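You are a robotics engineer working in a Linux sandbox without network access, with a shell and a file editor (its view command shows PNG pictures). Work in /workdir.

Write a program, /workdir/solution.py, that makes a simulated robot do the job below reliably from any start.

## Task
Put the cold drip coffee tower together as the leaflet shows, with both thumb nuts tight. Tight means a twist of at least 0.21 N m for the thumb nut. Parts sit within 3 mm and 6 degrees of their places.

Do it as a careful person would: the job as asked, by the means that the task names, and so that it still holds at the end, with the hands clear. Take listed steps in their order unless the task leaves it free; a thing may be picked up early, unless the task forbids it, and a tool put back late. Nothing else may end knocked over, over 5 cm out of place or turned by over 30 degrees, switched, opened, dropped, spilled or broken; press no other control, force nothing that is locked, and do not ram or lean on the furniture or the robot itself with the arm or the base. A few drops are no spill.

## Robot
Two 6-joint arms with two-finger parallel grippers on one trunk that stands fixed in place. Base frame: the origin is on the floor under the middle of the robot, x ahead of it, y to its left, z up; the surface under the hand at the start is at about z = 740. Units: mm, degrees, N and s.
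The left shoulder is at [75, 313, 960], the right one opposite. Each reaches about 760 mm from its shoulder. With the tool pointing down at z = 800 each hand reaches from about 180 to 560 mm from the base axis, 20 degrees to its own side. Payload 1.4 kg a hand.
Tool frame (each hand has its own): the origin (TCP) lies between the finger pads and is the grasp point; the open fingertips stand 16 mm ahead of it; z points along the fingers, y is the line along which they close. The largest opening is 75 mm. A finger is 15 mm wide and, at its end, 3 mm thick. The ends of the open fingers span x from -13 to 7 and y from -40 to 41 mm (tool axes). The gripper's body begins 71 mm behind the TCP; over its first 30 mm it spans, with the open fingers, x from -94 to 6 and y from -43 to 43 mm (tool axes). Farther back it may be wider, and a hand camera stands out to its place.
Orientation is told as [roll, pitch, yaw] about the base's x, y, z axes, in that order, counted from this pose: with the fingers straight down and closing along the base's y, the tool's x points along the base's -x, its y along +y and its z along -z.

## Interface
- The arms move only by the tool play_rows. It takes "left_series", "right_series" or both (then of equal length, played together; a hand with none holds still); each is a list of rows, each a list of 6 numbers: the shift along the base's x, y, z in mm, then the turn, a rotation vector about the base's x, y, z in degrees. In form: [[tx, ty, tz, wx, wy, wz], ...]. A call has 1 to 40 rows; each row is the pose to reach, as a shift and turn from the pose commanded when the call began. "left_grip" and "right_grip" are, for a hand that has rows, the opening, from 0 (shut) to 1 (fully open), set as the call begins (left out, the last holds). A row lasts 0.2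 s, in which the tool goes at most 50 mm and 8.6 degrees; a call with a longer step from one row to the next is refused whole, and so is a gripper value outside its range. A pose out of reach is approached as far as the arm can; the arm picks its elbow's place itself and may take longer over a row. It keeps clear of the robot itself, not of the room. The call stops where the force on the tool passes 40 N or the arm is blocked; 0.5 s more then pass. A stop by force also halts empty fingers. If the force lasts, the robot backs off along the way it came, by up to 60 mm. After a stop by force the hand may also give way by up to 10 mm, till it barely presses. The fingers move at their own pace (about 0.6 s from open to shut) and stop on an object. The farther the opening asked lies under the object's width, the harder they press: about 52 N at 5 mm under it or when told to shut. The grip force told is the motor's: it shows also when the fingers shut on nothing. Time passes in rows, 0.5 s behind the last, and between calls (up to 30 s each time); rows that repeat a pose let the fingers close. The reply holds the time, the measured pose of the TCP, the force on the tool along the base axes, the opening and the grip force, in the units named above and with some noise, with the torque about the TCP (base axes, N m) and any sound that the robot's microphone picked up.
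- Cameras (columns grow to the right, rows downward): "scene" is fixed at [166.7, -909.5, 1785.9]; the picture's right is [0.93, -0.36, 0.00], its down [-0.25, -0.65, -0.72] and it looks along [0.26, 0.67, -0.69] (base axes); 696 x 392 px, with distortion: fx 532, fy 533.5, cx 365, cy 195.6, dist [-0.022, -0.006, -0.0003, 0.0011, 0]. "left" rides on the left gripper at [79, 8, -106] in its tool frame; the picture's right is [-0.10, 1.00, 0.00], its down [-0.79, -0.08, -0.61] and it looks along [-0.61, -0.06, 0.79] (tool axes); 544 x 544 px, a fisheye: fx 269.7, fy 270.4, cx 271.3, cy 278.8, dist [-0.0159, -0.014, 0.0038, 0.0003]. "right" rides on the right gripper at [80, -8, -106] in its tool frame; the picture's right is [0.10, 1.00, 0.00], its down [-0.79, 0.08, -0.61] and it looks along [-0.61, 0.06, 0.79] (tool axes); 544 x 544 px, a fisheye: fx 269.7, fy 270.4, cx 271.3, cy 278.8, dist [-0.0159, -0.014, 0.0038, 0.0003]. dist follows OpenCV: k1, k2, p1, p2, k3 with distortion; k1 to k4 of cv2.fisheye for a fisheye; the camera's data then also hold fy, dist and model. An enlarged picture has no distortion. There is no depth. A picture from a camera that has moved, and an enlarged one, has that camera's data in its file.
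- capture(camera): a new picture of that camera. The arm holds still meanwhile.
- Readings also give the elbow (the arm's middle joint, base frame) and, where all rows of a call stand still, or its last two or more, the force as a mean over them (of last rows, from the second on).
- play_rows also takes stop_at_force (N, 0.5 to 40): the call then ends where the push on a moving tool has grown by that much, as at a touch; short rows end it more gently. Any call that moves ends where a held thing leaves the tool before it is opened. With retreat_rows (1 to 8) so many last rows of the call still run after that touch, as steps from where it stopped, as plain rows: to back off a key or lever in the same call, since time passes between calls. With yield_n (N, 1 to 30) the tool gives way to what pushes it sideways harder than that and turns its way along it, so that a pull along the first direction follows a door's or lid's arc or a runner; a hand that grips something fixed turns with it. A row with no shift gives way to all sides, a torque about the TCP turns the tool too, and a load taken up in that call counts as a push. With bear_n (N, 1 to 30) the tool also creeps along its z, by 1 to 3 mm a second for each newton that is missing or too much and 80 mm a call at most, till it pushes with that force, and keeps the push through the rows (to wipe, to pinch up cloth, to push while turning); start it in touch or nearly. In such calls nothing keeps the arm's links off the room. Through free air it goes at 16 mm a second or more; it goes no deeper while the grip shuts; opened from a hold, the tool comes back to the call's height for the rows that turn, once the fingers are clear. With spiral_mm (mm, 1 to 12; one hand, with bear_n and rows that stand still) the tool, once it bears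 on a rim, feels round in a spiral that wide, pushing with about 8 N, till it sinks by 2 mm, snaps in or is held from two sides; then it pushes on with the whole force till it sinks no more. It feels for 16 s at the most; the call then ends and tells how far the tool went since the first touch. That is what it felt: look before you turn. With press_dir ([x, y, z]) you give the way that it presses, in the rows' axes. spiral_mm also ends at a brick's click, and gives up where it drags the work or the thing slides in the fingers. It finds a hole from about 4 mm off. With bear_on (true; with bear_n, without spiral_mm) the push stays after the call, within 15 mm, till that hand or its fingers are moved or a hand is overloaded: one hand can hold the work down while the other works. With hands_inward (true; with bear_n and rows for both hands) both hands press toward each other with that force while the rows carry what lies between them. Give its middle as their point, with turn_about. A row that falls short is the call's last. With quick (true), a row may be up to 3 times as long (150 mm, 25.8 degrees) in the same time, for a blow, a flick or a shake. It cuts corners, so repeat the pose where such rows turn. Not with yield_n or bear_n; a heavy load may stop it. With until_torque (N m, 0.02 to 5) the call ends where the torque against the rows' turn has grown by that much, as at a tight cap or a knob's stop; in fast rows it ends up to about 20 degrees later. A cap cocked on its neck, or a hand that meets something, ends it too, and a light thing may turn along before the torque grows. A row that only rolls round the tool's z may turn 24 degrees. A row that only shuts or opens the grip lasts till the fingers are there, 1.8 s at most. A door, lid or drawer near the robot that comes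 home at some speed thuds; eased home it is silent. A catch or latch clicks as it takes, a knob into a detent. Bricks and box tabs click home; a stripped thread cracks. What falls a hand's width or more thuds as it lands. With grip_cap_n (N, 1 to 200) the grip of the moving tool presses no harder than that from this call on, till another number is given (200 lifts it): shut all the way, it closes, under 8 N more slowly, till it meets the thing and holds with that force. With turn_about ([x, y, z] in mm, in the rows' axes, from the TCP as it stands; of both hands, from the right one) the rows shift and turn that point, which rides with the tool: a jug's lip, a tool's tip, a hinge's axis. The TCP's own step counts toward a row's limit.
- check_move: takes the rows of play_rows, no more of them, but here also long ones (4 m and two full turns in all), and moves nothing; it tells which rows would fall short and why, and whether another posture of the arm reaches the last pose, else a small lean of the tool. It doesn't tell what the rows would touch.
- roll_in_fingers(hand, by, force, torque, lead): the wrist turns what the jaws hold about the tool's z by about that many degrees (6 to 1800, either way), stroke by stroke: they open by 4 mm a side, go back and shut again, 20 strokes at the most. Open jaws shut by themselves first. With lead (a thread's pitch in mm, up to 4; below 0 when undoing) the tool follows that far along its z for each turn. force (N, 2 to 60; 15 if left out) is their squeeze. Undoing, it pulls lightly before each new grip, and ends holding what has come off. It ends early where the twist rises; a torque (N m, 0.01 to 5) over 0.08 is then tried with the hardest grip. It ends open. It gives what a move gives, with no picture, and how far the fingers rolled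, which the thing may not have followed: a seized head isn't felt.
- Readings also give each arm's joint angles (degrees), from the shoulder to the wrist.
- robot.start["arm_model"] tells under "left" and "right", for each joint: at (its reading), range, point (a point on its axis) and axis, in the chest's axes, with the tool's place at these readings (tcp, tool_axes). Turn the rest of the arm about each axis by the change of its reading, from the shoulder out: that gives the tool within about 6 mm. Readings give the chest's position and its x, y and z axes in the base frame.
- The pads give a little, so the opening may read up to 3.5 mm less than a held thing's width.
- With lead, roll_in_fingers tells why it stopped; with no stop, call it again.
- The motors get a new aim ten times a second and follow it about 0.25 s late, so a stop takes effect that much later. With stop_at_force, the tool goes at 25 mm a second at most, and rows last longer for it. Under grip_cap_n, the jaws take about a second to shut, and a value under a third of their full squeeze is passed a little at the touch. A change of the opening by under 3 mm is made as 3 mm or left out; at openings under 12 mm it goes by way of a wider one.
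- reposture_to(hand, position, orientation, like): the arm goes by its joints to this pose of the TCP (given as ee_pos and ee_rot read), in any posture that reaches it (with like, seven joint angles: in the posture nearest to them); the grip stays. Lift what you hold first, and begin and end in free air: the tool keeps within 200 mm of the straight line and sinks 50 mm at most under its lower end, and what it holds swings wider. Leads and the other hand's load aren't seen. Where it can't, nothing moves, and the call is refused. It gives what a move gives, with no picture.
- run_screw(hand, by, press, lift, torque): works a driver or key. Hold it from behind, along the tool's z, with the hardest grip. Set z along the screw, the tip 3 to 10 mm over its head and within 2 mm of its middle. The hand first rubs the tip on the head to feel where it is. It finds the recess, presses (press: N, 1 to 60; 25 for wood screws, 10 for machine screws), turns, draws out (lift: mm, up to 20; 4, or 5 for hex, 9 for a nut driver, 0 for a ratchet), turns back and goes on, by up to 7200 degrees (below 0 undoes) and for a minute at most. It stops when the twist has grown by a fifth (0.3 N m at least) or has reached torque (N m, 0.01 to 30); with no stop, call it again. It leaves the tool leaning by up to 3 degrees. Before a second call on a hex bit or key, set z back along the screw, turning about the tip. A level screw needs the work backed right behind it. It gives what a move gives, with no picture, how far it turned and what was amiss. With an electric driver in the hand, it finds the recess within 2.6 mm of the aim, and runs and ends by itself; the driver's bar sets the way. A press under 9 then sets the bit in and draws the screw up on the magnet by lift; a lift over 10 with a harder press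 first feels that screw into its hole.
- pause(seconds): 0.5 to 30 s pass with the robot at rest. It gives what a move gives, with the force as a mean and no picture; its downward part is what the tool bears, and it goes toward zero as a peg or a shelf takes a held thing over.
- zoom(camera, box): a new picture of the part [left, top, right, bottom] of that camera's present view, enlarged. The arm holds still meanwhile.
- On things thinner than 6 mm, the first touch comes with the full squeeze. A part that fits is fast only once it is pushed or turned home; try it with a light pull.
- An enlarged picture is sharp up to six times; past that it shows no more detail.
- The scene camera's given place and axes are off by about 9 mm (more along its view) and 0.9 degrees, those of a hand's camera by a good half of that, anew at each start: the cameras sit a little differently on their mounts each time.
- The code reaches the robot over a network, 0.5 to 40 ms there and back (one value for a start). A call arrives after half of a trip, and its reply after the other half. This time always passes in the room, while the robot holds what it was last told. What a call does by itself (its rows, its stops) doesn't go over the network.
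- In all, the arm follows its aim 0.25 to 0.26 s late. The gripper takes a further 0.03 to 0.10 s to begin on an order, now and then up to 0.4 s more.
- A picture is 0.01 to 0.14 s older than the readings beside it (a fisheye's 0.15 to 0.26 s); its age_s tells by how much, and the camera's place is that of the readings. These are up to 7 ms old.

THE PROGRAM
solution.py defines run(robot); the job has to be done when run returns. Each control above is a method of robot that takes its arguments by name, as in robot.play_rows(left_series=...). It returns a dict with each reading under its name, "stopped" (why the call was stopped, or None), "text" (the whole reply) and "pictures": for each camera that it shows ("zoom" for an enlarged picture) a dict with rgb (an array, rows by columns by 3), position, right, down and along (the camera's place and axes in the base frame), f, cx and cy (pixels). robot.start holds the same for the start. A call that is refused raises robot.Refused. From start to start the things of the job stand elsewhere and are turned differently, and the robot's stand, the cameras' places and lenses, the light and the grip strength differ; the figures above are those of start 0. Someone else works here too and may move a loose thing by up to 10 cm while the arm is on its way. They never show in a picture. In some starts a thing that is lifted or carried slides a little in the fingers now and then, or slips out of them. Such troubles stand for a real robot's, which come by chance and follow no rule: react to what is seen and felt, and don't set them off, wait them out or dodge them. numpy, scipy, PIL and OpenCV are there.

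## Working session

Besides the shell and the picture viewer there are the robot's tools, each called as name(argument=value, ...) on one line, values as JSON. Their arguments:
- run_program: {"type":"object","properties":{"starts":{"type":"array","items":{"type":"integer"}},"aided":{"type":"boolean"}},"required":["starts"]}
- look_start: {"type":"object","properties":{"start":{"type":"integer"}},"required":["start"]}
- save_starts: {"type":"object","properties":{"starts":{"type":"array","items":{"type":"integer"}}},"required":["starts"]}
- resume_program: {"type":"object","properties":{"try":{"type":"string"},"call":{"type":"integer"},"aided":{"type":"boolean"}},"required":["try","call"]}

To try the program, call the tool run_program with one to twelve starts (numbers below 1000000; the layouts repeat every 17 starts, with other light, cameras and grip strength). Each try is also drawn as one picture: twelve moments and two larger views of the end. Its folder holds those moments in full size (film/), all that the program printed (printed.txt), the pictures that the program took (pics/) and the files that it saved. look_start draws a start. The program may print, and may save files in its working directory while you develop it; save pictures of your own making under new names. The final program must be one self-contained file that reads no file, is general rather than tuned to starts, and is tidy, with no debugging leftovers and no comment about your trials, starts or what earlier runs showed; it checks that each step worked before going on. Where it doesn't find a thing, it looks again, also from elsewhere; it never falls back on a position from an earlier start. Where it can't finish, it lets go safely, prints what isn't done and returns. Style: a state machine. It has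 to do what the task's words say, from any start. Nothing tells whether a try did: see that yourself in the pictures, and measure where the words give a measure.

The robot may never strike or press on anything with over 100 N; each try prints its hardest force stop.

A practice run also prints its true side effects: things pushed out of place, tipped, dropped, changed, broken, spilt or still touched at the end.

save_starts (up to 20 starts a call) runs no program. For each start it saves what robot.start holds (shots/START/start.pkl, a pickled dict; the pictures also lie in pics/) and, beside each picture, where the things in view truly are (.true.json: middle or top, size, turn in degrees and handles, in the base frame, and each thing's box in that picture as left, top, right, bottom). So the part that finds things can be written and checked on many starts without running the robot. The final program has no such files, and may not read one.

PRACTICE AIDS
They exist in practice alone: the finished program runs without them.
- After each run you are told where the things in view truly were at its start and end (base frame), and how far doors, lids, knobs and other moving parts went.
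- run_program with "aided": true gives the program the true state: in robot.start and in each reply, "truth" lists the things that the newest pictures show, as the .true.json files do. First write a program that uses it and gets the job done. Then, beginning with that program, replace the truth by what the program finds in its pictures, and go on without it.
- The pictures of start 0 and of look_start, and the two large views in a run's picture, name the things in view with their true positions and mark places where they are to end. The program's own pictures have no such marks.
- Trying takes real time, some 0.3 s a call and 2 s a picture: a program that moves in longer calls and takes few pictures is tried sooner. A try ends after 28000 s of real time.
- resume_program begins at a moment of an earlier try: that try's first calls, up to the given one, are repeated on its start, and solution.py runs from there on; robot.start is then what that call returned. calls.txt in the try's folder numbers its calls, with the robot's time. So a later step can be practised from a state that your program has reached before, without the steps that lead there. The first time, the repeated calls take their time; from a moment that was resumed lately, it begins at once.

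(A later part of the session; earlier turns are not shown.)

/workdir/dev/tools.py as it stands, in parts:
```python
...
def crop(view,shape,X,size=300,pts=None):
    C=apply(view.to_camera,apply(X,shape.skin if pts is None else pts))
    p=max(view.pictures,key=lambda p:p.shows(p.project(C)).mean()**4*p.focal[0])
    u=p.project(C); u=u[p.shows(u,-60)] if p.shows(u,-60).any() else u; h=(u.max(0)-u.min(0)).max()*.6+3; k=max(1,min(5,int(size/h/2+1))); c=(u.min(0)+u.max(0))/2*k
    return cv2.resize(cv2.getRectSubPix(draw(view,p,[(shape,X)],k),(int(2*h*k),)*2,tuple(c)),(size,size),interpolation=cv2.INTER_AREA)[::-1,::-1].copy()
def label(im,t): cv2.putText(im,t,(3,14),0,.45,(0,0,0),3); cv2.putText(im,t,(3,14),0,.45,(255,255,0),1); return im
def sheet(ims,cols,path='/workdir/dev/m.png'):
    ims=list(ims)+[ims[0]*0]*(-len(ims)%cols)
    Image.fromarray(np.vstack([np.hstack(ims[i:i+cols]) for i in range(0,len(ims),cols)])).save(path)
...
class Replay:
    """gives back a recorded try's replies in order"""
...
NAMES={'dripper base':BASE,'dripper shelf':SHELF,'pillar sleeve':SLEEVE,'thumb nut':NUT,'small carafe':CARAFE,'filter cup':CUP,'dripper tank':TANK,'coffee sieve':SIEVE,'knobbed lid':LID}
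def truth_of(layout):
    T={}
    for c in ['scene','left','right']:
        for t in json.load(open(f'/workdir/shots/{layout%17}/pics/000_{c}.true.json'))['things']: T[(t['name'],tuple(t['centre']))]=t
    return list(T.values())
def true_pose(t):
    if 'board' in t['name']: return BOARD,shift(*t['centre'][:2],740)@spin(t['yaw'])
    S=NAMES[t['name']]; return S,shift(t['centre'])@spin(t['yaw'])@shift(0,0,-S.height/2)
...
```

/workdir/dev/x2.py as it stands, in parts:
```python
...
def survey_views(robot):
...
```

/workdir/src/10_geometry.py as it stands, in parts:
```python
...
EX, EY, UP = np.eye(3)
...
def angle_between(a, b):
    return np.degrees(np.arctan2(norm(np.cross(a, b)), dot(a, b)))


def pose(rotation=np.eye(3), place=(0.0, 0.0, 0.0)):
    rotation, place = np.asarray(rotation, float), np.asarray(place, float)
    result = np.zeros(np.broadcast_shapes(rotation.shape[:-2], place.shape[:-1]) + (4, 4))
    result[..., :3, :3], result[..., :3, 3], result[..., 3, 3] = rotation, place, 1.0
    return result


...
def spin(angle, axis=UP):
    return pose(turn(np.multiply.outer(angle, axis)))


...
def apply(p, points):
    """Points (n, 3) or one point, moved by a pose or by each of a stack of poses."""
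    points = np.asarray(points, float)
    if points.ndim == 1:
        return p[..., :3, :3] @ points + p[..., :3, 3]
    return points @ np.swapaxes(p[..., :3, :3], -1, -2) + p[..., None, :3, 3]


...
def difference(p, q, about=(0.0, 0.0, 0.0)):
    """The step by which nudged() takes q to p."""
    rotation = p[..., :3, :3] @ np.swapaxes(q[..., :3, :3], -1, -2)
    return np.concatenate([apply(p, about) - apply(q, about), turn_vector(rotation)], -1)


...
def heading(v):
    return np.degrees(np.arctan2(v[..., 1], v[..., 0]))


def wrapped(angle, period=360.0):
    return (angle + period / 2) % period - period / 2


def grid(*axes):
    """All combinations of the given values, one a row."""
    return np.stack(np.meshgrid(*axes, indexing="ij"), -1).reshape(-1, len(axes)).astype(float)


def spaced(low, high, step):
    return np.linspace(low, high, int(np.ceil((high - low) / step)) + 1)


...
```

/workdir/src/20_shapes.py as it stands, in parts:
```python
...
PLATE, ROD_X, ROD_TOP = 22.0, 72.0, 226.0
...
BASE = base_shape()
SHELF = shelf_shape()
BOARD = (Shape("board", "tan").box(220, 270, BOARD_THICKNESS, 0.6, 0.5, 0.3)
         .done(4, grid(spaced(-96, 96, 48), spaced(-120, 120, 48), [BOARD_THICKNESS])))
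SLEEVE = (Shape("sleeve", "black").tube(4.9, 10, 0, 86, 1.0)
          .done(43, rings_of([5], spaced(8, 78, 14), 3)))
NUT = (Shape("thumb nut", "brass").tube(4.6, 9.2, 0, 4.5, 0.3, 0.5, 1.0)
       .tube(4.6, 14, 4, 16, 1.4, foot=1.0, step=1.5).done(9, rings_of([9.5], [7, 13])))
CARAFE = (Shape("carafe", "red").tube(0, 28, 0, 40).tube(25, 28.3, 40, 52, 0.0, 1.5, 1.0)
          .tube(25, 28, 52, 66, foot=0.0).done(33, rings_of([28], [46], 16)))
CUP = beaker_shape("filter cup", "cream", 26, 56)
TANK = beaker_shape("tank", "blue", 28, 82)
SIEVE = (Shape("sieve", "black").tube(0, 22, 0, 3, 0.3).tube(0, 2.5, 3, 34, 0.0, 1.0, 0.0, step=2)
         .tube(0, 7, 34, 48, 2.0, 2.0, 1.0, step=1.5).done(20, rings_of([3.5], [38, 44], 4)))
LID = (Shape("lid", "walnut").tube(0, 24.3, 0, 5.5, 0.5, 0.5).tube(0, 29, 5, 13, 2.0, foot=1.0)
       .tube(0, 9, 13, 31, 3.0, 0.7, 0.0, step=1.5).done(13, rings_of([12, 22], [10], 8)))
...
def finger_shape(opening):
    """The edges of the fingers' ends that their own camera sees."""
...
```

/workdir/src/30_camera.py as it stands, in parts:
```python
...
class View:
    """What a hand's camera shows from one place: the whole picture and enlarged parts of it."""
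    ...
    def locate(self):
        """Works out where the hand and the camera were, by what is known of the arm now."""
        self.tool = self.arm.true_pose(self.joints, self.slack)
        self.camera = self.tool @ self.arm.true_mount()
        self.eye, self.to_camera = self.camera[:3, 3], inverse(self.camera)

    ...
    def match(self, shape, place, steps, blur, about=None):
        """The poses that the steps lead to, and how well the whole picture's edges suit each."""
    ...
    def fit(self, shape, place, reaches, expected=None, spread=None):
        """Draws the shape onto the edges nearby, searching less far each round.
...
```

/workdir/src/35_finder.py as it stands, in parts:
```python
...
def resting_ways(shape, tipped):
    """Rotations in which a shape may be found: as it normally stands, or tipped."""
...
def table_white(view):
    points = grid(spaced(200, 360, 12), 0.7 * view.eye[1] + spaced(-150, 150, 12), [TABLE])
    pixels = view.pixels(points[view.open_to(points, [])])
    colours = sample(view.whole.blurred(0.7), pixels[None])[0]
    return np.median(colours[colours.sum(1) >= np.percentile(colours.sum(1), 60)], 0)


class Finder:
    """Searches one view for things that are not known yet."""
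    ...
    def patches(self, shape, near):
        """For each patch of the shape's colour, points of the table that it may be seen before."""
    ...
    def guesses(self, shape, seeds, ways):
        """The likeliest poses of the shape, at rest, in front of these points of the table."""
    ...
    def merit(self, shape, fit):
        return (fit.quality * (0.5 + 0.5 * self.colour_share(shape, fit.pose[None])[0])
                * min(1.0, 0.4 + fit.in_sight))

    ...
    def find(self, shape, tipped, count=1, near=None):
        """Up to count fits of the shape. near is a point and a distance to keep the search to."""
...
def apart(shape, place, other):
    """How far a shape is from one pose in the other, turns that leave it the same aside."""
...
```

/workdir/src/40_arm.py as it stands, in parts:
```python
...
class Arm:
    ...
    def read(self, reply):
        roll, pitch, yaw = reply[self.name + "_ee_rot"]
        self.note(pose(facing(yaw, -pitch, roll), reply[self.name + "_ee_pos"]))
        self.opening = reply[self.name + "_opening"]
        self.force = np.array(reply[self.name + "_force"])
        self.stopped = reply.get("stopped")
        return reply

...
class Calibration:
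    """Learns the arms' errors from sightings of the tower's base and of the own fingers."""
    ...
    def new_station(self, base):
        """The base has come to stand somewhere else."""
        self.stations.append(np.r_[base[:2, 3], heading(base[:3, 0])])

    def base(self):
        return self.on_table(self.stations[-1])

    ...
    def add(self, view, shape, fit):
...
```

```bash
cd /workdir; cat src/40_arm.py src/50_room.py
```

```text
# ----------------------------------------------------------------------------------------------
# The arms. Their joints are: yaw, shoulder, elbow, wrist pitch, wrist lean and roll.
# ----------------------------------------------------------------------------------------------

SHOULDER_OUT, UPPER_ARM, FOREARM, ELBOW_BEND, WRIST_LINK = 20.0, 264.0, 252.25, 13.755, 74.0
WRIST_TO_TOOL = np.array([44.0, 0.0, 166.33])
JOINT_LOW = np.array([-140, -80, ELBOW_BEND + 10, -84, -82, -113])
JOINT_HIGH = np.array([140, 112, 165, 84, 82, 113])

# What may be wrong in an arm's readings, and by about how much.
OFFSET, PLAY, SAG, STAND, MOUNT = (slice(0, 6), slice(6, 12), slice(12, 15), slice(15, 18),
                                   slice(18, 24))
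ERROR_SPREAD = np.array([1.2, 1.2, 1.5, 3, 1.5, 2] + [0.04] * 6 + [0.4] * 3 + [7, 7, 3]
                        + [4, 4, 4, 0.6, 0.6, 0.6])
USUAL_ERRORS = np.eye(len(ERROR_SPREAD))[PLAY.start] * -0.13


def hinge(angle, axis):
    """Rotation matrices about the x, y or z axis (0, 1, 2)."""
    result = np.zeros(np.shape(angle) + (3, 3))
    i, j = (axis + 1) % 3, (axis + 2) % 3
    cos, sin = np.cos(np.radians(angle)), np.sin(np.radians(angle))
    result[..., axis, axis], result[..., i, i], result[..., j, j] = 1, cos, cos
    result[..., i, j], result[..., j, i] = -sin, sin
    return result


def links(joints, stand):
    """Shoulder, elbow, forearm's end and wrist, and the axes of the last link."""
    yaw, shoulder, elbow, pitch = np.moveaxis(joints[..., :4], -1, 0)
    plane = hinge(yaw, 2)
    points = [stand + SHOULDER_OUT * plane[..., 0]]
    for length, angle in ((UPPER_ARM, shoulder), (FOREARM, shoulder + elbow - ELBOW_BEND),
                          (WRIST_LINK, shoulder + elbow + pitch)):
        axes = plane @ hinge(angle, 1)
        points.append(points[-1] + length * axes[..., 2])
    return points, axes


def tool_pose(joints, stand):
    points, axes = links(joints, stand)
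    axes = axes @ hinge(joints[..., 4], 0) @ hinge(joints[..., 5], 2)
    return pose(axes, points[-1] + axes @ WRIST_TO_TOOL)


def joints_for(tool, stand):
    """The joints that give a pose. Out of reach, the elbow is straight and past its limit."""
    wrist = apply(tool, -WRIST_TO_TOOL) - stand
    yaw = heading(wrist)
    axes = hinge(-yaw, 2) @ tool[..., :3, :3]
    slope = np.arctan2(axes[..., 0, 2], axes[..., 2, 2]) % (2 * np.pi)
    out = np.hypot(wrist[..., 0], wrist[..., 1]) - SHOULDER_OUT - WRIST_LINK * np.sin(slope)
    up = wrist[..., 2] - WRIST_LINK * np.cos(slope)
    cos = np.clip((out ** 2 + up ** 2 - UPPER_ARM ** 2 - FOREARM ** 2) / (2 * UPPER_ARM * FOREARM),
                  -1, 1)
    bend = np.arccos(cos)
    shoulder = np.arctan2(out, up) - np.arctan2(FOREARM * np.sin(bend), UPPER_ARM + FOREARM * cos)
    bend = bend + np.radians(ELBOW_BEND)
    lean = -np.arcsin(np.clip(axes[..., 1, 2], -1, 1))
    roll = np.arctan2(axes[..., 1, 0], axes[..., 1, 1])
    return np.degrees(np.stack([np.radians(yaw), shoulder, bend, slope - shoulder - bend, lean,
                                roll], -1))


def joint_room(joints):
    return np.minimum(joints - JOINT_LOW, JOINT_HIGH - joints).min(-1)


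def facing(course, pitch, lean=0.0):
    """The hand's axes: from fingers down, pitched forward, leant aside and turned to a course."""
    return hinge(course, 2) @ hinge(-pitch, 1) @ hinge(lean, 0) @ np.diag([-1.0, 1.0, -1.0])


class Arm:
    """One arm. Poses are where the tool truly is; the readings are corrected by self.errors."""

    def __init__(self, robot, name):
        self.robot, self.name, self.side = robot, name, 1 if name == "left" else -1
        self.stand = np.array([60.0, 300.0 * self.side, 960.0])
        self.errors = USUAL_ERRORS.copy()
        self.joints, self.slack = None, np.zeros(6)
        self.held = None
        self.read(robot.start)
        self.mount = inverse(self.reading) @ Picture(robot.start["pictures"][name]).told

    def note(self, reading):
        """Keeps a reading of the tool's pose, and which way each joint took up its play last."""
        joints = joints_for(reading, self.stand)
        if self.joints is not None:
            self.slack = np.clip(self.slack + (joints - self.joints) / 0.15, -1, 1)
        self.reading, self.joints = reading, joints

    def read(self, reply):
        roll, pitch, yaw = reply[self.name + "_ee_rot"]
        self.note(pose(facing(yaw, -pitch, roll), reply[self.name + "_ee_pos"]))
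        self.opening = reply[self.name + "_opening"]
        self.force = np.array(reply[self.name + "_force"])
        self.stopped = reply.get("stopped")
        return reply

    def joint_errors(self, joints, slack, errors):
        points, _ = links(joints, np.zeros(3))
        levers = np.stack([norm((points[3] - p)[..., :2]) for p in points[:3]], -1)
        sag = errors[..., SAG] * (levers / [300, 250, 74] - 1)
        return errors[..., OFFSET] + errors[..., PLAY] * slack + sag @ np.eye(6)[1:4]

    def true_pose(self, joints, slack=0.0, errors=None):
        errors = self.errors if errors is None else errors
        return tool_pose(joints + self.joint_errors(joints, slack, errors),
                         self.stand + errors[..., STAND])

    def true_mount(self, errors=None):
        return nudged(self.mount, (self.errors if errors is None else errors)[..., MOUNT])

    def solve(self, tool, slack=0.0):
        """The joint readings at which the tool truly has this pose."""
        joints = joints_for(tool, self.stand + self.errors[STAND])
        return joints - self.joint_errors(joints, slack, self.errors)

    @property
    def tool(self):
        return self.true_pose(self.joints, self.slack)

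    def play(self, rows, **options):
        rows = np.asarray(rows, float).round(3).tolist()
        if "opening" in options:
            options[self.name + "_grip"] = float(np.clip(options.pop("opening") / FULL_OPENING, 0, 1))
        return self.read(self.robot.play_rows(**{self.name + "_series": rows}, **options))

    def follow(self, path, pace=1.0, rest=1, **options):
        """Goes through a dense run of joint readings. Tells whether it got to the end."""
        path = np.vstack([self.joints, path])
        poses = tool_pose(path, self.stand)
        steps = difference(poses[1:], poses[:-1])
        cost = np.max([norm(steps[:, :3]) / 42, norm(steps[:, 3:]) / 7.5,
                       np.abs(np.diff(path, axis=0)).max(1) / 9], 0)
        done = np.r_[0, np.cumsum(cost + 1e-6)] / pace
        count = int(done[-1] + 3) if done[-1] > 0.5 else 1
        speed = np.minimum(np.minimum(np.arange(count) + 1, count - np.arange(count)), 3)
        times = np.r_[np.cumsum(speed), [speed.sum()] * rest] * done[-1] / speed.sum()
        aims = tool_pose(np.stack([np.interp(times, done, joint) for joint in path.T], 1), self.stand)
        for first in range(0, len(aims), 40):
            start = self.reading if first == 0 else aims[first - 1]
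            self.play(difference(aims[first:first + 40], start), **options)
            if self.stopped:
                return False
        return True

    def line(self, goal, start=None):
        """The joint readings along a straight way."""
        start = self.tool if start is None else start
        step = difference(goal, start)
        count = int(max(norm(step[:3]) / 8, norm(step[3:]) / 3)) + 1
        poses = blend(start, goal, np.arange(1, count + 1) / count)
        moved = self.solve(poses) - self.solve(start)
        return self.solve(poses, np.clip(self.slack + moved / 0.15, -1, 1))

    def slide(self, goal, pace=0.5, **options):
        return self.follow(self.line(goal), pace, **options)

    def settle(self, goal, tolerance=0.8, tries=4):
        """Makes up for what the soft joints leave of a move; height counts less."""
        for _ in range(tries):
            miss = difference(goal, self.tool)
            if norm(miss * [1, 1, 0.3, 1, 1, 1]) < tolerance:
                break
            self.slide(goal)

    def grip(self, opening, **options):
        self.play(np.zeros((2, 6)), opening=opening, **options)


class Calibration:
    """Learns the arms' errors from sightings of the tower's base and of the own fingers."""

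    def __init__(self, arms):
        self.arms, self.sightings, self.stations = arms, [], []

    def new_station(self, base):
        """The base has come to stand somewhere else."""
        self.stations.append(np.r_[base[:2, 3], heading(base[:3, 0])])

    def base(self):
        return self.on_table(self.stations[-1])

    @staticmethod
    def on_table(station):
        return pose(hinge(station[..., 2], 2), station * [1, 1, 0] + UP * TABLE)

    def add(self, view, shape, fit):
        axes = np.kron(np.eye(2), view.camera[:3, :3])
        noise = axes.T @ np.linalg.inv(fit.firmness + 1e-3 * np.eye(6)) @ axes * 4
        noise += np.diag(np.square([0.4, 0.4, 0.6, 0.15, 0.15, 0.15] if shape is BASE
                                   else [0.15, 0.15, 0.7, 3, 3, 1]))
        self.sightings.append((view.arm, view.joints, view.slack, shape.middle,
                               len(self.stations) - 1 if shape is BASE else None,
                               view.to_camera @ fit.pose, np.linalg.inv(np.linalg.cholesky(noise))))
        self.solve()
        view.locate()

    def solve(self):
        size = len(ERROR_SPREAD)
        state = np.concatenate([arm.errors for arm in self.arms] + self.stations)
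        usual = np.r_[USUAL_ERRORS, USUAL_ERRORS, state[2 * size:]]
        known = 1 / np.r_[ERROR_SPREAD, ERROR_SPREAD, [100.0] * (3 * len(self.stations))] ** 2
        for round_ in range(5):
            trials = state + np.vstack([np.zeros(len(state)), 0.01 * np.eye(len(state))])
            firmness, pull = np.diag(known), known * (usual - state)
            for arm, joints, slack, middle, station, seen, whiten in self.sightings:
                errors = trials[:, self.arms.index(arm) * size:][:, :size]
                expected = inverse(arm.true_mount(errors))
                if station is not None:
                    base = self.on_table(trials[:, 2 * size + 3 * station:][:, :3])
                    expected = expected @ inverse(arm.true_pose(joints, slack, errors)) @ base
                miss = difference(expected, seen, middle) @ whiten.T
                effect = (miss[1:] - miss[0]) / 0.01
                weight = 1 / (1 + miss[0] @ miss[0] / 25) if round_ else 1.0
                firmness += weight * effect @ effect.T
                pull -= weight * effect @ miss[0]
            state = state + np.linalg.solve(firmness, pull)
        for i, arm in enumerate(self.arms):
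            arm.errors = state[i * size:][:size]
        self.stations = list(state[2 * size:].reshape(-1, 3))
# ----------------------------------------------------------------------------------------------
# What stands where, and ways for the arms that keep clear of it.
# ----------------------------------------------------------------------------------------------

LINK_RADIUS = 42.0
STAND_FRONT, STAND_TOP, STAND_BOTTOM = 152.0, 892.0, 825.0


class Thing:
    def __init__(self, shape, place):
        self.shape, self.pose = shape, place
        self.in_hand = None
        self.fitted = False

    @property
    def middle(self):
        return apply(self.pose, self.shape.middle)

    @property
    def tilt(self):
        return angle_between(self.pose[:3, 2], UP)


def segment_distance(points, start, end):
    """From each of the points to each of the segments: an array of segments by points."""
    way, length = unit(end - start), norm(end - start)[:, None]
    along = way @ points.T - dot(way, start)[:, None]
    square = dot(points, points) - 2 * start @ points.T + dot(start, start)[:, None]
    past = along - np.clip(along, 0, length)
    return np.sqrt(np.maximum(square - along ** 2 + past ** 2, 0))


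class Room:
    def __init__(self, arms):
        self.arms, self.things, self.boards = arms, [], []
        self.random = np.random.default_rng(0)

    def standing(self, skip=()):
        return [thing for thing in self.things if thing.in_hand is None and thing not in skip]

    def floor(self, points, margin=3.0):
        """The height of the table or of a board under each point."""
        height = np.full(points.shape[:-1], TABLE)
        for board in self.boards:
            own = (points - board[:3, 3]) @ board[:3, :3]
            on = np.all(np.abs(own[..., :2]) < BOARD.boxes[0][1][:2] + margin, -1)
            height[on] = TABLE + BOARD_THICKNESS
        return height

    @staticmethod
    def bones(arm, joints):
        points, axes = links(joints + arm.errors[OFFSET], arm.stand + arm.errors[STAND])
        return [*zip(points, points[1:]), (points[3], points[3] + 70 * axes[..., 0])]

    def cloud(self, arm, skip):
        """Points, each with a radius, that fill the things and the other arm."""
        other = self.arms[arm is self.arms[0]]
        points = [apply(thing.pose, thing.shape.skin) for thing in self.standing(skip)]
        points.append(apply(other.tool, np.vstack(hand_pieces(round(other.opening)))))
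        if other.held:
            points.append(apply(other.tool @ other.held.in_hand, other.held.shape.skin))
        thick = [np.linspace(*ends, 8) for ends in self.bones(other, other.joints)]
        thick.append(apply(other.tool, np.linspace([-44, 0, -166], [-44, 0, -60], 4)))
        points, thick = np.vstack(points), np.vstack(thick)
        return np.vstack([points, thick]), np.r_[np.zeros(len(points)), [LINK_RADIUS] * len(thick)]

    def gaps(self, arm, joints, opening, load=None, skip=(), tips=True):
        """For each row of joints, how near arm, hand and load come to anything (40 at most).

        load is a shape and its pose in the hand. Without tips the fingers may touch the floor.
        """
        tools = arm.true_pose(joints)
        pieces, planes = hand_pieces(round(opening)), hand_planes(round(opening))
        corners = np.vstack(pieces)
        corners = apply(tools, corners if tips else corners[corners[:, 2] < 0])
        if load:
            corners = np.hstack([corners, apply(tools @ load[1], load[0].skin[::3])])
        x, z = corners[..., 0], corners[..., 2]
        from_stand = np.maximum(x - STAND_FRONT, np.maximum(z - STAND_TOP, STAND_BOTTOM - z))
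        gaps = np.minimum(np.minimum(z - self.floor(corners), from_stand).min(1), 40.0)
        points, radii = self.cloud(arm, skip)
        for start, end in self.bones(arm, joints):
            away = segment_distance(points[::3], start, end) - radii[::3] - LINK_RADIUS
            gaps = np.minimum(gaps, away.min(1))
        stacked, firsts = np.vstack(planes), np.cumsum([0] + [len(p) for p in planes[:-1]])
        reach = 200 if load is None else 235
        for i, tool in enumerate(tools):
            near = norm(points - apply(tool, [-10, 0, -70])) < reach + radii
            if gaps[i] > -5 and near.any():
                own = apply(inverse(tool), points[near])
                away = np.maximum.reduceat(own @ stacked[:, :3].T + stacked[:, 3], firsts, 1).min(1)
                if load:
                    away = np.minimum(away, load[0].distance(apply(inverse(load[1]), own)))
                gaps[i] = min(gaps[i], (away - radii[near]).min())
        return gaps

    def route(self, arm, goal, opening=None, margin=14.0):
        """A dense run of joint readings from the arm's place to the goal, or None."""
        opening = arm.opening if opening is None else opening
        load = arm.held and (arm.held.shape, arm.held.in_hand)
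        weights = np.array([8, 8, 6, 4, 3, 2.0])
        ends = np.array([arm.joints, goal])
        at_ends = self.gaps(arm, ends, opening, load)

        def length(a, b):
            return norm((a - b) * weights)

        def leg(a, b):
            return np.linspace(a, b, int(length(a, b) / 12) + 2)[1:]

        def clear(rows):
            wanted = np.min([gap - 1.5 + 0.12 * length(rows, end)
                             for gap, end in zip(at_ends, ends)], 0)
            return self.gaps(arm, rows, opening, load) >= np.minimum(wanted, margin)

        def free(a, b):
            return clear(leg(a, b)[::4]).all() and clear(leg(a, b)).all()

        if free(*ends):
            return leg(*ends)
        from_start, to_goal = [], []
        for spread in (40, 70, 110, 160, 220, 220, 300):
            stops = ends[0] + self.random.random((80, 1)) * (ends[1] - ends[0])
            stops += self.random.normal(0, spread, (80, 6)) / weights * [1, 1, 1, 1, 0.5, 0.3]
            stops = stops[joint_room(stops) > 0]
            stops = stops[clear(stops)] if len(stops) else stops
            for stop in sorted(stops, key=lambda q: length(ends, q).sum())[:14]:
                there, on = free(ends[0], stop), free(stop, ends[1])
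                if there and on:
                    return np.vstack([leg(ends[0], stop), leg(stop, ends[1])])
                from_start += [stop] * bool(there)
                to_goal += [stop] * bool(on)
            pairs = sorted(((a, b) for a in from_start for b in to_goal), key=lambda p: length(
                ends[0], p[0]) + length(*p) + length(p[1], ends[1]))
            for a, b in pairs[:25]:
                if free(a, b):
                    return np.vstack([leg(ends[0], a), leg(a, b), leg(b, ends[1])])
        return None
```

```bash
cd /workdir; cat dev/lib.py dev/tools.py dev/x2.py dev/tb.py dev/wrap.py dev/mk.sh; ls runs shots
```

```text
import glob,pickle,json,sys,time,os
for _f in sorted(glob.glob('/workdir/src/*.py')): exec(compile(open(_f).read(),_f,'exec'))
exec(compile(open('/workdir/dev/tools.py').read(),'tools','exec'))
from PIL import Image
import pickle,time,json,os
np.set_printoptions(precision=2,suppress=True,linewidth=200)
def draw(view,pic,items,scale=1,gamma=.8):
    im=cv2.resize((255*(pic.rgb/255.)**gamma).astype(np.uint8),None,fx=scale,fy=scale,interpolation=cv2.INTER_CUBIC)
    for shape,X in items:
        o,_=view.outline(shape,X)
        if len(o.points)==0: continue
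        u=(pic.project(apply(view.to_camera,o.points))+.5)*scale-.5
        for p,w in zip(u,o.weight):
            if np.abs(p).max()<5000: cv2.circle(im,(int(p[0]*16),int(p[1]*16)),14,(0,255,0) if w>.6 else (255,0,255),-1,cv2.LINE_AA,4)
    return im
def crop(view,shape,X,size=300,pts=None):
    C=apply(view.to_camera,apply(X,shape.skin if pts is None else pts))
    p=max(view.pictures,key=lambda p:p.shows(p.project(C)).mean()**4*p.focal[0])
    u=p.project(C); u=u[p.shows(u,-60)] if p.shows(u,-60).any() else u; h=(u.max(0)-u.min(0)).max()*.6+3; k=max(1,min(5,int(size/h/2+1))); c=(u.min(0)+u.max(0))/2*k
    return cv2.resize(cv2.getRectSubPix(draw(view,p,[(shape,X)],k),(int(2*h*k),)*2,tuple(c)),(size,size),interpolation=cv2.INTER_AREA)[::-1,::-1].copy()
def label(im,t): cv2.putText(im,t,(3,14),0,.45,(0,0,0),3); cv2.putText(im,t,(3,14),0,.45,(255,255,0),1); return im
def sheet(ims,cols,path='/workdir/dev/m.png'):
    ims=list(ims)+[ims[0]*0]*(-len(ims)%cols)
    Image.fromarray(np.vstack([np.hstack(ims[i:i+cols]) for i in range(0,len(ims),cols)])).save(path)
class Fake:
    class Refused(Exception): pass
    def __init__(s,start): s.start=start
def reading(hand,M,opening=75):
    e=Rotation.from_matrix(M[:3,:3]@np.diag([-1.,1,-1])).as_euler('xyz',degrees=True)
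    return {hand+'_ee_pos':M[:3,3],hand+'_ee_rot':e,hand+'_opening':opening,hand+'_force':[0,0,0]}
class Replay:
    """gives back a recorded try's replies in order"""
    class Refused(Exception): pass
    def __init__(s,run):
        s.dir=f'/workdir/runs/{run}'; st,s.calls=pickle.load(open(s.dir+'/calls.pkl','rb')); s.i=0
        s.files={}
        for f in sorted(os.listdir(s.dir+'/pics')):
            if f.endswith('.png'): s.files.setdefault(int(f.split('_')[0]),[]).append(f)
        s.files=dict(zip([0]+[i+1 for i,c in enumerate(s.calls) if not isinstance(c[2],str) and c[2].get('pictures')],s.files.values()))
        s.start=s.load(st,0)
    def load(s,r,n):
        if r.get('pictures'):
            r=dict(r); r['pictures']={k:{**p,'rgb':np.array(Image.open(s.dir+'/pics/'+[f for f in s.files[n] if n or k in f][0]).convert('RGB'))} for k,p in r['pictures'].items()}
        return r
    def __getattr__(s,name):
        def call(**kw):
            if s.i>=len(s.calls): raise EOFError
            n,k,r=s.calls[s.i]; s.i+=1
            assert n==name,(s.i,n,name)
            if isinstance(r,str): raise s.Refused(r)
            return s.load(r,s.i)
        return call
def log(*a): pass
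NAMES={'dripper base':BASE,'dripper shelf':SHELF,'pillar sleeve':SLEEVE,'thumb nut':NUT,'small carafe':CARAFE,'filter cup':CUP,'dripper tank':TANK,'coffee sieve':SIEVE,'knobbed lid':LID}
def truth_of(layout):
    T={}
    for c in ['scene','left','right']:
        for t in json.load(open(f'/workdir/shots/{layout%17}/pics/000_{c}.true.json'))['things']: T[(t['name'],tuple(t['centre']))]=t
    return list(T.values())
def true_pose(t):
    if 'board' in t['name']: return BOARD,shift(*t['centre'][:2],740)@spin(t['yaw'])
    S=NAMES[t['name']]; return S,shift(t['centre'])@spin(t['yaw'])@shift(0,0,-S.height/2)
def start_view(s,hand):
    st=pickle.load(open(f'/workdir/shots/{s}/start.pkl','rb')); rb=Fake(st); rb.capture=lambda camera:st
    def zoom(**k): raise rb.Refused()
    rb.zoom=zoom
    return View(Arm(rb,hand))
SURVEY=[(370,330,0,20),(345,110,-15,20),(340,500,10,20)]
def survey_views(robot):
    arms=[Arm(robot,'left'),Arm(robot,'right')]; room=Room(arms); out=[]
    for a in arms:
        p=a.tool[:3,3]
        a.follow(np.linspace(a.joints,a.solve(pose(facing(0,20),[p[0]+10,p[1],1025])),12))
    for a in arms[::-1]: a.follow(np.linspace(a.joints,a.solve(pose(facing(0,20),[370,330*a.side,1020])),30))
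    for a in arms:
        for i,(x,y,c,p) in enumerate(SURVEY):
            if i: a.follow(np.linspace(a.joints,a.solve(pose(facing(c*a.side,p),[x,y*a.side,1020])),30))
            v=View(a)
            if i==0:
                v.enlarge_box(160,225,240,305); v.enlarge_box(302,225,382,305)
            for top in (10,145):
                for left in (62,200,338): v.enlarge_box(left,top,left+145,top+145)
            out.append(v)
    return arms,room,out
def run(robot): survey_views(robot)
exec(open('dev/lib.py').read())
def find_base(fd):
    v=fd.view; best=None
    for seeds in fd.patches(BASE,None):
        for g in fd.guesses(BASE,seeds,resting_ways(BASE,False)):
            f=v.fit(BASE,g,(16,10,6),g,[40,40,15,2.5,2.5,10])
            st=grid([0],[0],[0],spaced(-6,6,.6),spaced(-6,6,.6),[0]); Xs,sc=v.match(BASE,f.pose,st,1.,UP*PLATE)
            f=v.fit(BASE,Xs[sc.argmax()],(6,4,3,2))
            if best is None or fd.merit(BASE,f)>fd.merit(BASE,best): best=f
    return best
ims=[]
for s in range(17):
  for hand in ('left','right'):
    v=start_view(s,hand); t=time.time(); fd=Finder(v,table_white(v),lambda p:TABLE+4,[]); f=find_base(fd)
    X=[true_pose(t)[1] for t in truth_of(s) if t['name']=='dripper base'][0]
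    print(s,hand[0],'vis %.2f'%v.outline(BASE,X)[1],f and '%.2f %.2f %.0f'%(f.quality,fd.merit(BASE,f),apart(BASE,f.pose,X)),'%.1fs'%(time.time()-t),end=' | ' if hand=='left' else '\n')
    if f and v.outline(BASE,X)[1]>.5: ims.append(label(crop(v,BASE,f.pose,200),f'{s}{hand[0]} {fd.merit(BASE,f):.2f}'))
sheet(ims,7)


# ---- development wrapper: records the replies and a log
import pickle, time, traceback
np.set_printoptions(precision=1, suppress=True, linewidth=200)
_calls=[]; _log=open('log.txt','w'); _now=[0.]
def log(*a):
    print(f'[{len(_calls)} {_now[0]:.0f}s]',*[round(float(x),2) if isinstance(x,(float,np.floating)) else x for x in a],file=_log,flush=True)
def _slim(r):
    r=dict(r)
    if 'pictures' in r: r['pictures']={k:{a:b for a,b in p.items() if a!='rgb'} for k,p in r['pictures'].items()}
    return r
class _Recorder:
    def __init__(s,r): s._r=r; s.start=r.start; s.Refused=r.Refused
    def __getattr__(s,name):
        def call(**kw):
            try: r=getattr(s._r,name)(**kw)
            except s._r.Refused as e:
                _calls.append((name,kw,'refused: '+str(e))); log('REFUSED',name,e); raise
            _calls.append((name,kw,_slim(r))); _now[0]=r.get('t',_now[0])
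            if r.get('stopped'): log('stopped',name,r['stopped'])
            return r
        return call
_run=run
def run(robot):
    try: _run(_Recorder(robot))
    except Exception:
        log(traceback.format_exc()); print(traceback.format_exc()[-600:])
    finally: pickle.dump((_slim(robot.start),_calls),open('calls.pkl','wb'))
#!/bin/bash
# dev build: all modules + given files + recording wrapper
cd /workdir; (for f in src/*.py "$@"; do cat $f; echo; echo; done; cat dev/wrap.py) > solution.py; python3 -c "import ast;ast.parse(open('solution.py').read())"
runs:
002_start0
003_start13
004_start13
004_start30
004_start4
005_start13
006_start13
006_start9
008_start5

shots:
0
1
10
11
12
13
14
15
16
2
3
4
5
6
7
8
9
```

View /workdir/start0/pics/000_scene.png

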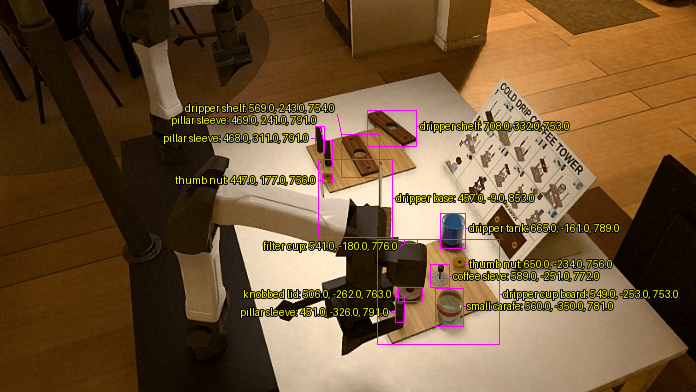

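```bash
cd /workdir; cat > dev/lay2.py <<'E'
exec(open('dev/lib.py').read())
for s in range(17):
    out=[]
    for t in sorted(truth_of(s),key=lambda t:t['name']):
        n=t['name'].split()[-1]
        if n=='board' or t['name'] not in NAMES: continue
        c=t['centre']; x=f"{n[:4]}{c[0]:.0f},{c[1]:.0f}"
        if n in('base','shelf'): x+=f"y{t['yaw']:.0f}"
        if t.get('tilt',0)>3: x+=f"t{t['tilt']:.0f}"
        out.append(x)
    print(s,' '.join(out))
E
python3 dev/lay2.py
```

```text
0 siev589,-251 base457,-9y156 shel708,332y107t8 shel569,243y-90 tank665,-161 cup541,-180 lid506,-262 slee468,311 slee451,-326 slee469,241 slee449,-256 cara560,-350 nut447,177 nut650,-234
1 siev620,-321 base477,40y-44 shel707,300y84t12 shel574,310y-113 tank627,-136 cup667,-235 lid537,-309 slee470,350 slee449,-272 slee470,280 slee454,-202 cara518,-188 nut425,281t13 nut432,-138
2 siev429,-327t15 base476,-4y2 shel664,305y-66 shel537,166y88 tank697,-131 cup746,-234t70 lid572,-225 slee447,330 slee468,-272 slee453,260 slee470,-202 cara531,-115 nut516,401 nut445,-151
3 siev572,-318 base489,-52y-95 shel609,274y86 shel488,186y-91 tank656,-264 cup634,-409 lid527,-397 slee388,255 slee430,-384 slee388,185 slee432,-314 cara524,-252 nut605,63t90 nut500,-316
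4 siev568,-173 base499,115y-15 shel613,362y-77 shel520,343y-80 tank648,-97 cup649,-219 lid498,-274 slee408,393 slee428,-243 slee421,324 slee428,-173 cara508,-80 nut388,259t37 nut372,-27
5 siev560,-300 base462,-70y98 shel663,245y-27t4 shel515,173y-93 tank692,-266t46 cup643,-453t70 lid523,-417t18 slee418,246 slee420,-370 slee415,176 slee420,-300 cara510,-235 nut386,136 nut391,-421t30
6 siev559,-329t17 base502,39y-77 shel695,296y-84 shel596,343y77 tank701,-99 cup659,-233 lid535,-247 slee496,354 slee471,-277 slee501,284 slee470,-207 cara526,-140 nut453,316t45 nut454,-166
7 siev438,-145t17 base486,36y29 shel710,325y-178t5 shel554,388y74 tank676,-157 cup685,-253 lid555,-297 slee478,389 slee482,-287 slee469,320 slee484,-217 cara576,-154 nut487,251 nut437,-298t38
8 siev504,-436 base486,-161y-89 shel623,57y-101 shel521,149y82 tank695,-363t65 cup341,-326t70 lid516,-525t18 slee403,178 slee424,-481 slee399,108 slee420,-412 cara507,-342 nut422,8 nut576,-325
9 siev568,-259 base488,-11y-165 shel685,176y73 shel580,200y-88 tank689,-227 cup682,-327 lid560,-347 slee477,265 slee478,-333 slee480,195 slee475,-263 cara521,-178 nut433,223t45 nut448,-144t13
10 siev398,-391t14 base471,-251y12 shel657,90y-132t5 shel530,-2y-92 tank626,-456 cup624,-579 lid529,-611t21 slee431,70 slee430,-585 slee430,0 slee416,-517 cara497,-372t14 nut372,-50 nut477,-495
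11 siev663,-417 base479,-55y-94 shel634,246y-176 shel474,299y-92 tank606,-217 cup632,-332 lid494,-369 slee410,293 slee404,-375 slee401,224 slee403,-305 cara491,-239 nut537,149 nut428,-253
12 siev673,-72 base480,85y-14 shel655,238y94 shel570,302y-92 tank606,-247 cup645,-174 lid486,-271t16 slee471,374 slee437,-216 slee470,304 slee444,-146 cara553,-85 nut420,256t90 nut489,-33t52
13 siev560,-300 base470,-62y83 shel601,226y-79 shel507,211y-82 tank620,-88t90 cup601,-392 lid518,-402 slee397,264 slee420,-370 slee408,195 slee420,-300 cara510,-235 nut453,126 nut493,-295
14 siev466,-351 base478,-218y-178 shel669,-33y-88 shel539,94y87 tank686,-263t90 cup684,-519 lid560,-576t13 slee477,123 slee470,-520 slee462,55 slee470,-450 cara560,-385 nut421,16 nut525,-451
15 siev569,-206 base411,41y10 shel647,259y79 shel532,276y-89 tank658,-120 cup657,-254 lid531,-289 slee430,343 slee426,-267 slee433,273 slee430,-198 cara502,-119 nut376,312 nut389,-105t28
16 siev440,-324t17 base430,44y-83 shel626,173y-84 shel496,402y-89t4 tank599,-165 cup696,-263t70 lid552,-265 slee420,350 slee420,-270 slee420,280 slee420,-200 cara490,-122 nut449,237 nut484,-196
```

```bash
cd /workdir; cat > dev/tf.py <<'E'
exec(open('dev/lib.py').read())
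arms,room,views=survey_views(Replay('008_start5'))
View.enlarge_box=lambda *a:None
cal=Calibration(arms)
def find_base(fd):
    v=fd.view; best=None
    for seeds in fd.patches(BASE,None):
        for g in fd.guesses(BASE,seeds,resting_ways(BASE,False)):
            f=v.fit(BASE,g,(16,10,6),g,[40,40,15,2.5,2.5,10])
            st=grid([0],[0],[0],spaced(-6,6,.6),spaced(-6,6,.6),[0]); Xs,sc=v.match(BASE,f.pose,st,1.,UP*PLATE)
            f=v.fit(BASE,Xs[sc.argmax()],(6,4,3,2,1.2,1))
            if best is None or fd.merit(BASE,f)>fd.merit(BASE,best): best=f
    return best
def fingers(v):
    S=finger_shape(v.opening); st=grid(*[spaced(-8,8,1)]*2,spaced(-8,8,2))@v.camera[:3,:3].T
    Xs,sc=v.match(S,v.tool,np.hstack([st,0*st]),.7)
    f=v.fit(S,Xs[sc.argmax()],(2.5,1.5,1,.7),v.tool,[8,8,8,.3,.3,.3]); return S,f
T=[true_pose(t)+(t,) for t in truth_of(5) if t['name'] in NAMES or 'board' in t['name']]
XB=[x for S,x,t in T if S is BASE][0]
for i in (0,3):
    v=views[i]; S,f=fingers(v); print('fingers',f.quality,difference(f.pose,v.tool)); cal.add(v,S,f)
for i in (4,1,3,0):
    v=views[i]; v.locate(); fd=Finder(v,table_white(v),None,[]); f=find_base(fd)
    print(i,f and (fd.merit(BASE,f),f.in_sight,apart(BASE,f.pose,XB)))
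    if f and fd.merit(BASE,f)>.5:
        if not cal.stations: cal.new_station(f.pose)
        X=min((f.pose@spin(a) for a in (0,180)),key=lambda X:abs(wrapped(heading(X[:3,0])-cal.stations[0][2])))
        cal.add(v,BASE,f._replace(pose=X))
print(cal.stations,XB[:3,3],heading(XB[:3,0]))
ims=[]
known=[(BASE,cal.base())]
for i in (0,3):
    v=views[i]; v.locate(); fd=Finder(v,table_white(v),room.floor,known)
    t0=time.time(); r=fd.find(BOARD,False); print('board',time.time()-t0,[(f.quality,min(apart(BOARD,f.pose,x) for S,x,t in T if S is BOARD)) for f in r])
    room.boards+=[f.pose for f in r]
    fd=Finder(v,table_white(v),room.floor,known)
    for tipped in (False,True):
      for S,n in ((CARAFE,1),(TANK,1),(SLEEVE,2),(SHELF,2),(NUT,2),(LID,1),(SIEVE,1),(CUP,1)):
        n-=sum(s is S for s,_ in fd.known[len(known):])
        if n<=0: continue
        t0=time.time(); r=fd.find(S,tipped,n)
        for f in r:
            e=min(((apply(f.pose,S.middle)-apply(x,S.middle)) for s,x,t in T if s is S),key=norm)
            print(i,tipped,S.name,'m%.2f q%.2f vis%.2f tilt%.0f'%(fd.merit(S,f),f.quality,f.in_sight,angle_between(f.pose[:3,2],UP)),e,'%.1fs'%(time.time()-t0))
            v.in_front=[]; ims.append(label(crop(v,S,f.pose,200),f'{i} {S.name} {f.quality:.2f}'))
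        if not r: print(i,tipped,S.name,'none %.1fs'%(time.time()-t0))
sheet(ims,6)
E
python3 dev/tf.py
```

```text
Traceback (most recent call last):
  File "/workdir/dev/tf.py", line 2, in <module>
    arms,room,views=survey_views(Replay('008_start5'))
                    ^^^^^^^^^^^^
NameError: name 'survey_views' is not defined
```

```bash
cd /workdir; sed -i "1a exec(open('dev/x2.py').read())" dev/tf.py; python3 dev/tf.py
```

```text
fingers 0.8974257610377527 [-2.79 -3.87  1.71 -0.24  0.14 -0.39]
fingers 0.8786939850716857 [-2.69  0.49 -5.49  0.03  0.4   0.05]
4 (np.float64(0.6742545446236653), np.float64(0.7458289885297185), np.float64(10.45156679374394))
1 (np.float64(0.6693267279842234), np.float64(0.7891383835438212), np.float64(10.41233437836019))
3 (np.float64(0.6745596387607848), np.float64(1.0), np.float64(8.896202270014129))
0 (np.float64(0.6357644062794775), np.float64(1.0), np.float64(4.205163377876311))
[array([463.96, -71.74,  98.1 ])] [462. -70. 740.] 98.00000000000001
board 0.9903151988983154 [(np.float64(0.6821680412672589), np.float64(2.6147256058698023))]
0 False carafe m0.50 q0.58 vis0.88 tilt1 [ 7.5  -8.73 -3.58] 0.2s
0 False tank none 0.1s
0 False sleeve m0.89 q0.89 vis1.00 tilt0 [-0.49 -0.62  0.02] 0.4s
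0 False sleeve m0.85 q0.85 vis1.00 tilt0 [-1.71 -0.36  0.33] 0.4s
0 False shelf m0.86 q0.86 vis1.00 tilt0 [-0.63 -0.25  0.68] 1.6s
0 False shelf m0.84 q0.84 vis1.00 tilt4 [-1.2   1.64  1.38] 1.6s
0 False thumb nut m0.74 q0.74 vis1.00 tilt3 [-1.95 -0.01  2.97] 0.3s
0 False lid m0.54 q0.57 vis0.72 tilt5 [  6.57 -12.13  -6.33] 0.2s
0 False sieve none 0.2s
0 False filter cup m0.57 q0.57 vis0.68 tilt18 [  1.13 -14.64   0.35] 0.5s
0 True tank none 0.8s
0 True thumb nut m0.60 q0.60 vis1.00 tilt93 [ 410.51 -235.97    3.53] 1.4s
0 True sieve m0.56 q0.58 vis0.82 tilt112 [ 187.9  -356.49   -9.9 ] 2.6s
board 0.7259767055511475 [(np.float64(0.7299727839094715), np.float64(3.9946027287995043))]
3 False carafe none 0.0s
3 False tank none 0.1s
3 False sleeve m0.82 q0.82 vis1.00 tilt0 [ 2.79 -2.92  0.67] 0.5s
3 False sleeve m0.75 q0.75 vis1.00 tilt0 [ 3.1  -3.15  0.91] 0.5s
3 False shelf m0.77 q0.77 vis0.91 tilt4 [ 1.35  2.37 -0.49] 2.2s
3 False shelf m0.70 q0.70 vis0.86 tilt1 [-0.04 -1.22 -0.1 ] 2.2s
3 False thumb nut m0.74 q0.74 vis1.00 tilt3 [ 0.51  1.83 -3.09] 0.3s
3 False thumb nut m0.54 q0.54 vis1.00 tilt24 [ 5.32 -5.73 -2.72] 0.3s
3 False lid m0.53 q0.53 vis1.00 tilt15 [-2.77  0.3   7.72] 0.2s
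3 False sieve m0.72 q0.72 vis1.00 tilt1 [ 1.22 -2.23  2.79] 0.3s
3 False filter cup m0.52 q0.52 vis0.83 tilt22 [ -2.09 848.69   4.12] 0.5s
3 True carafe none 0.0s
3 True tank none 0.8s
```

View /workdir/dev/m.png

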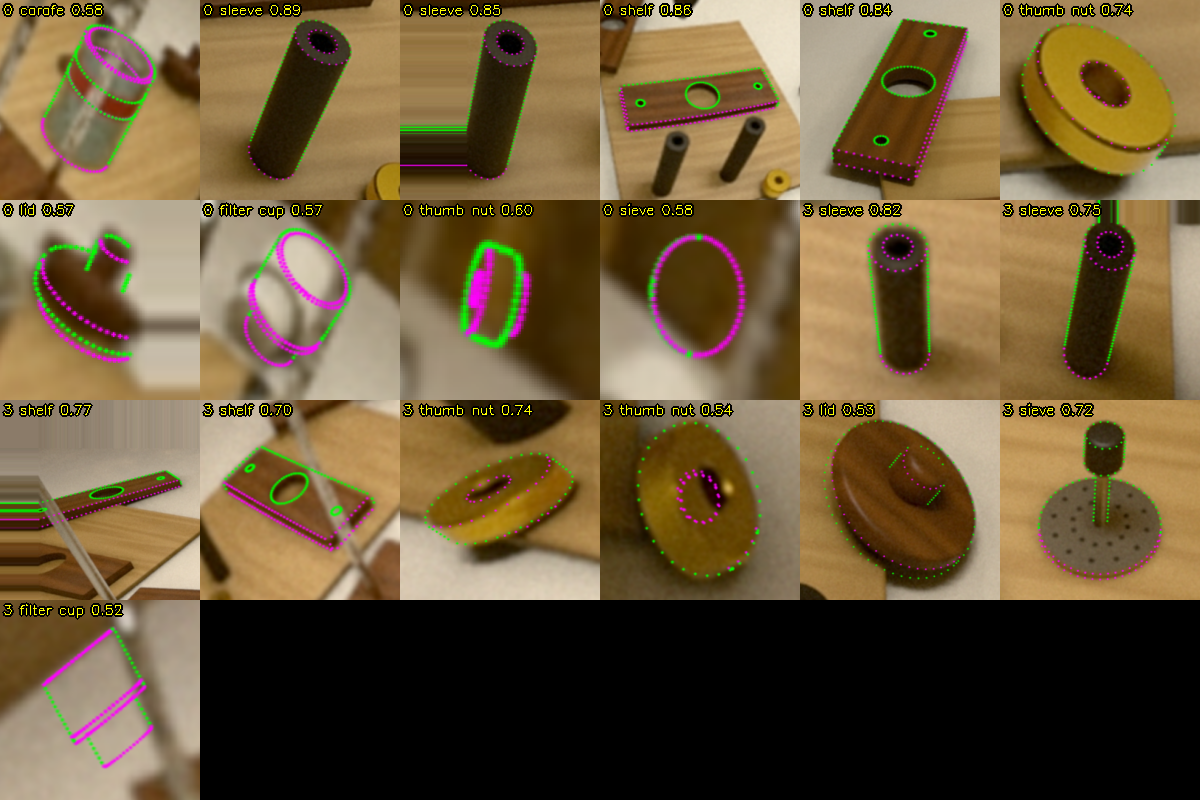

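```bash
cd /workdir; cat > dev/t.py <<'E'
exec(open('dev/lib.py').read());exec(open('dev/x2.py').read())
arms,room,views=survey_views(Replay('008_start5'))
sheet([views[i].whole.rgb[::-1,::-1] for i in (0,3)],2,'dev/m2.png')
E
python3 dev/t.py
```

```text
(no output)
```

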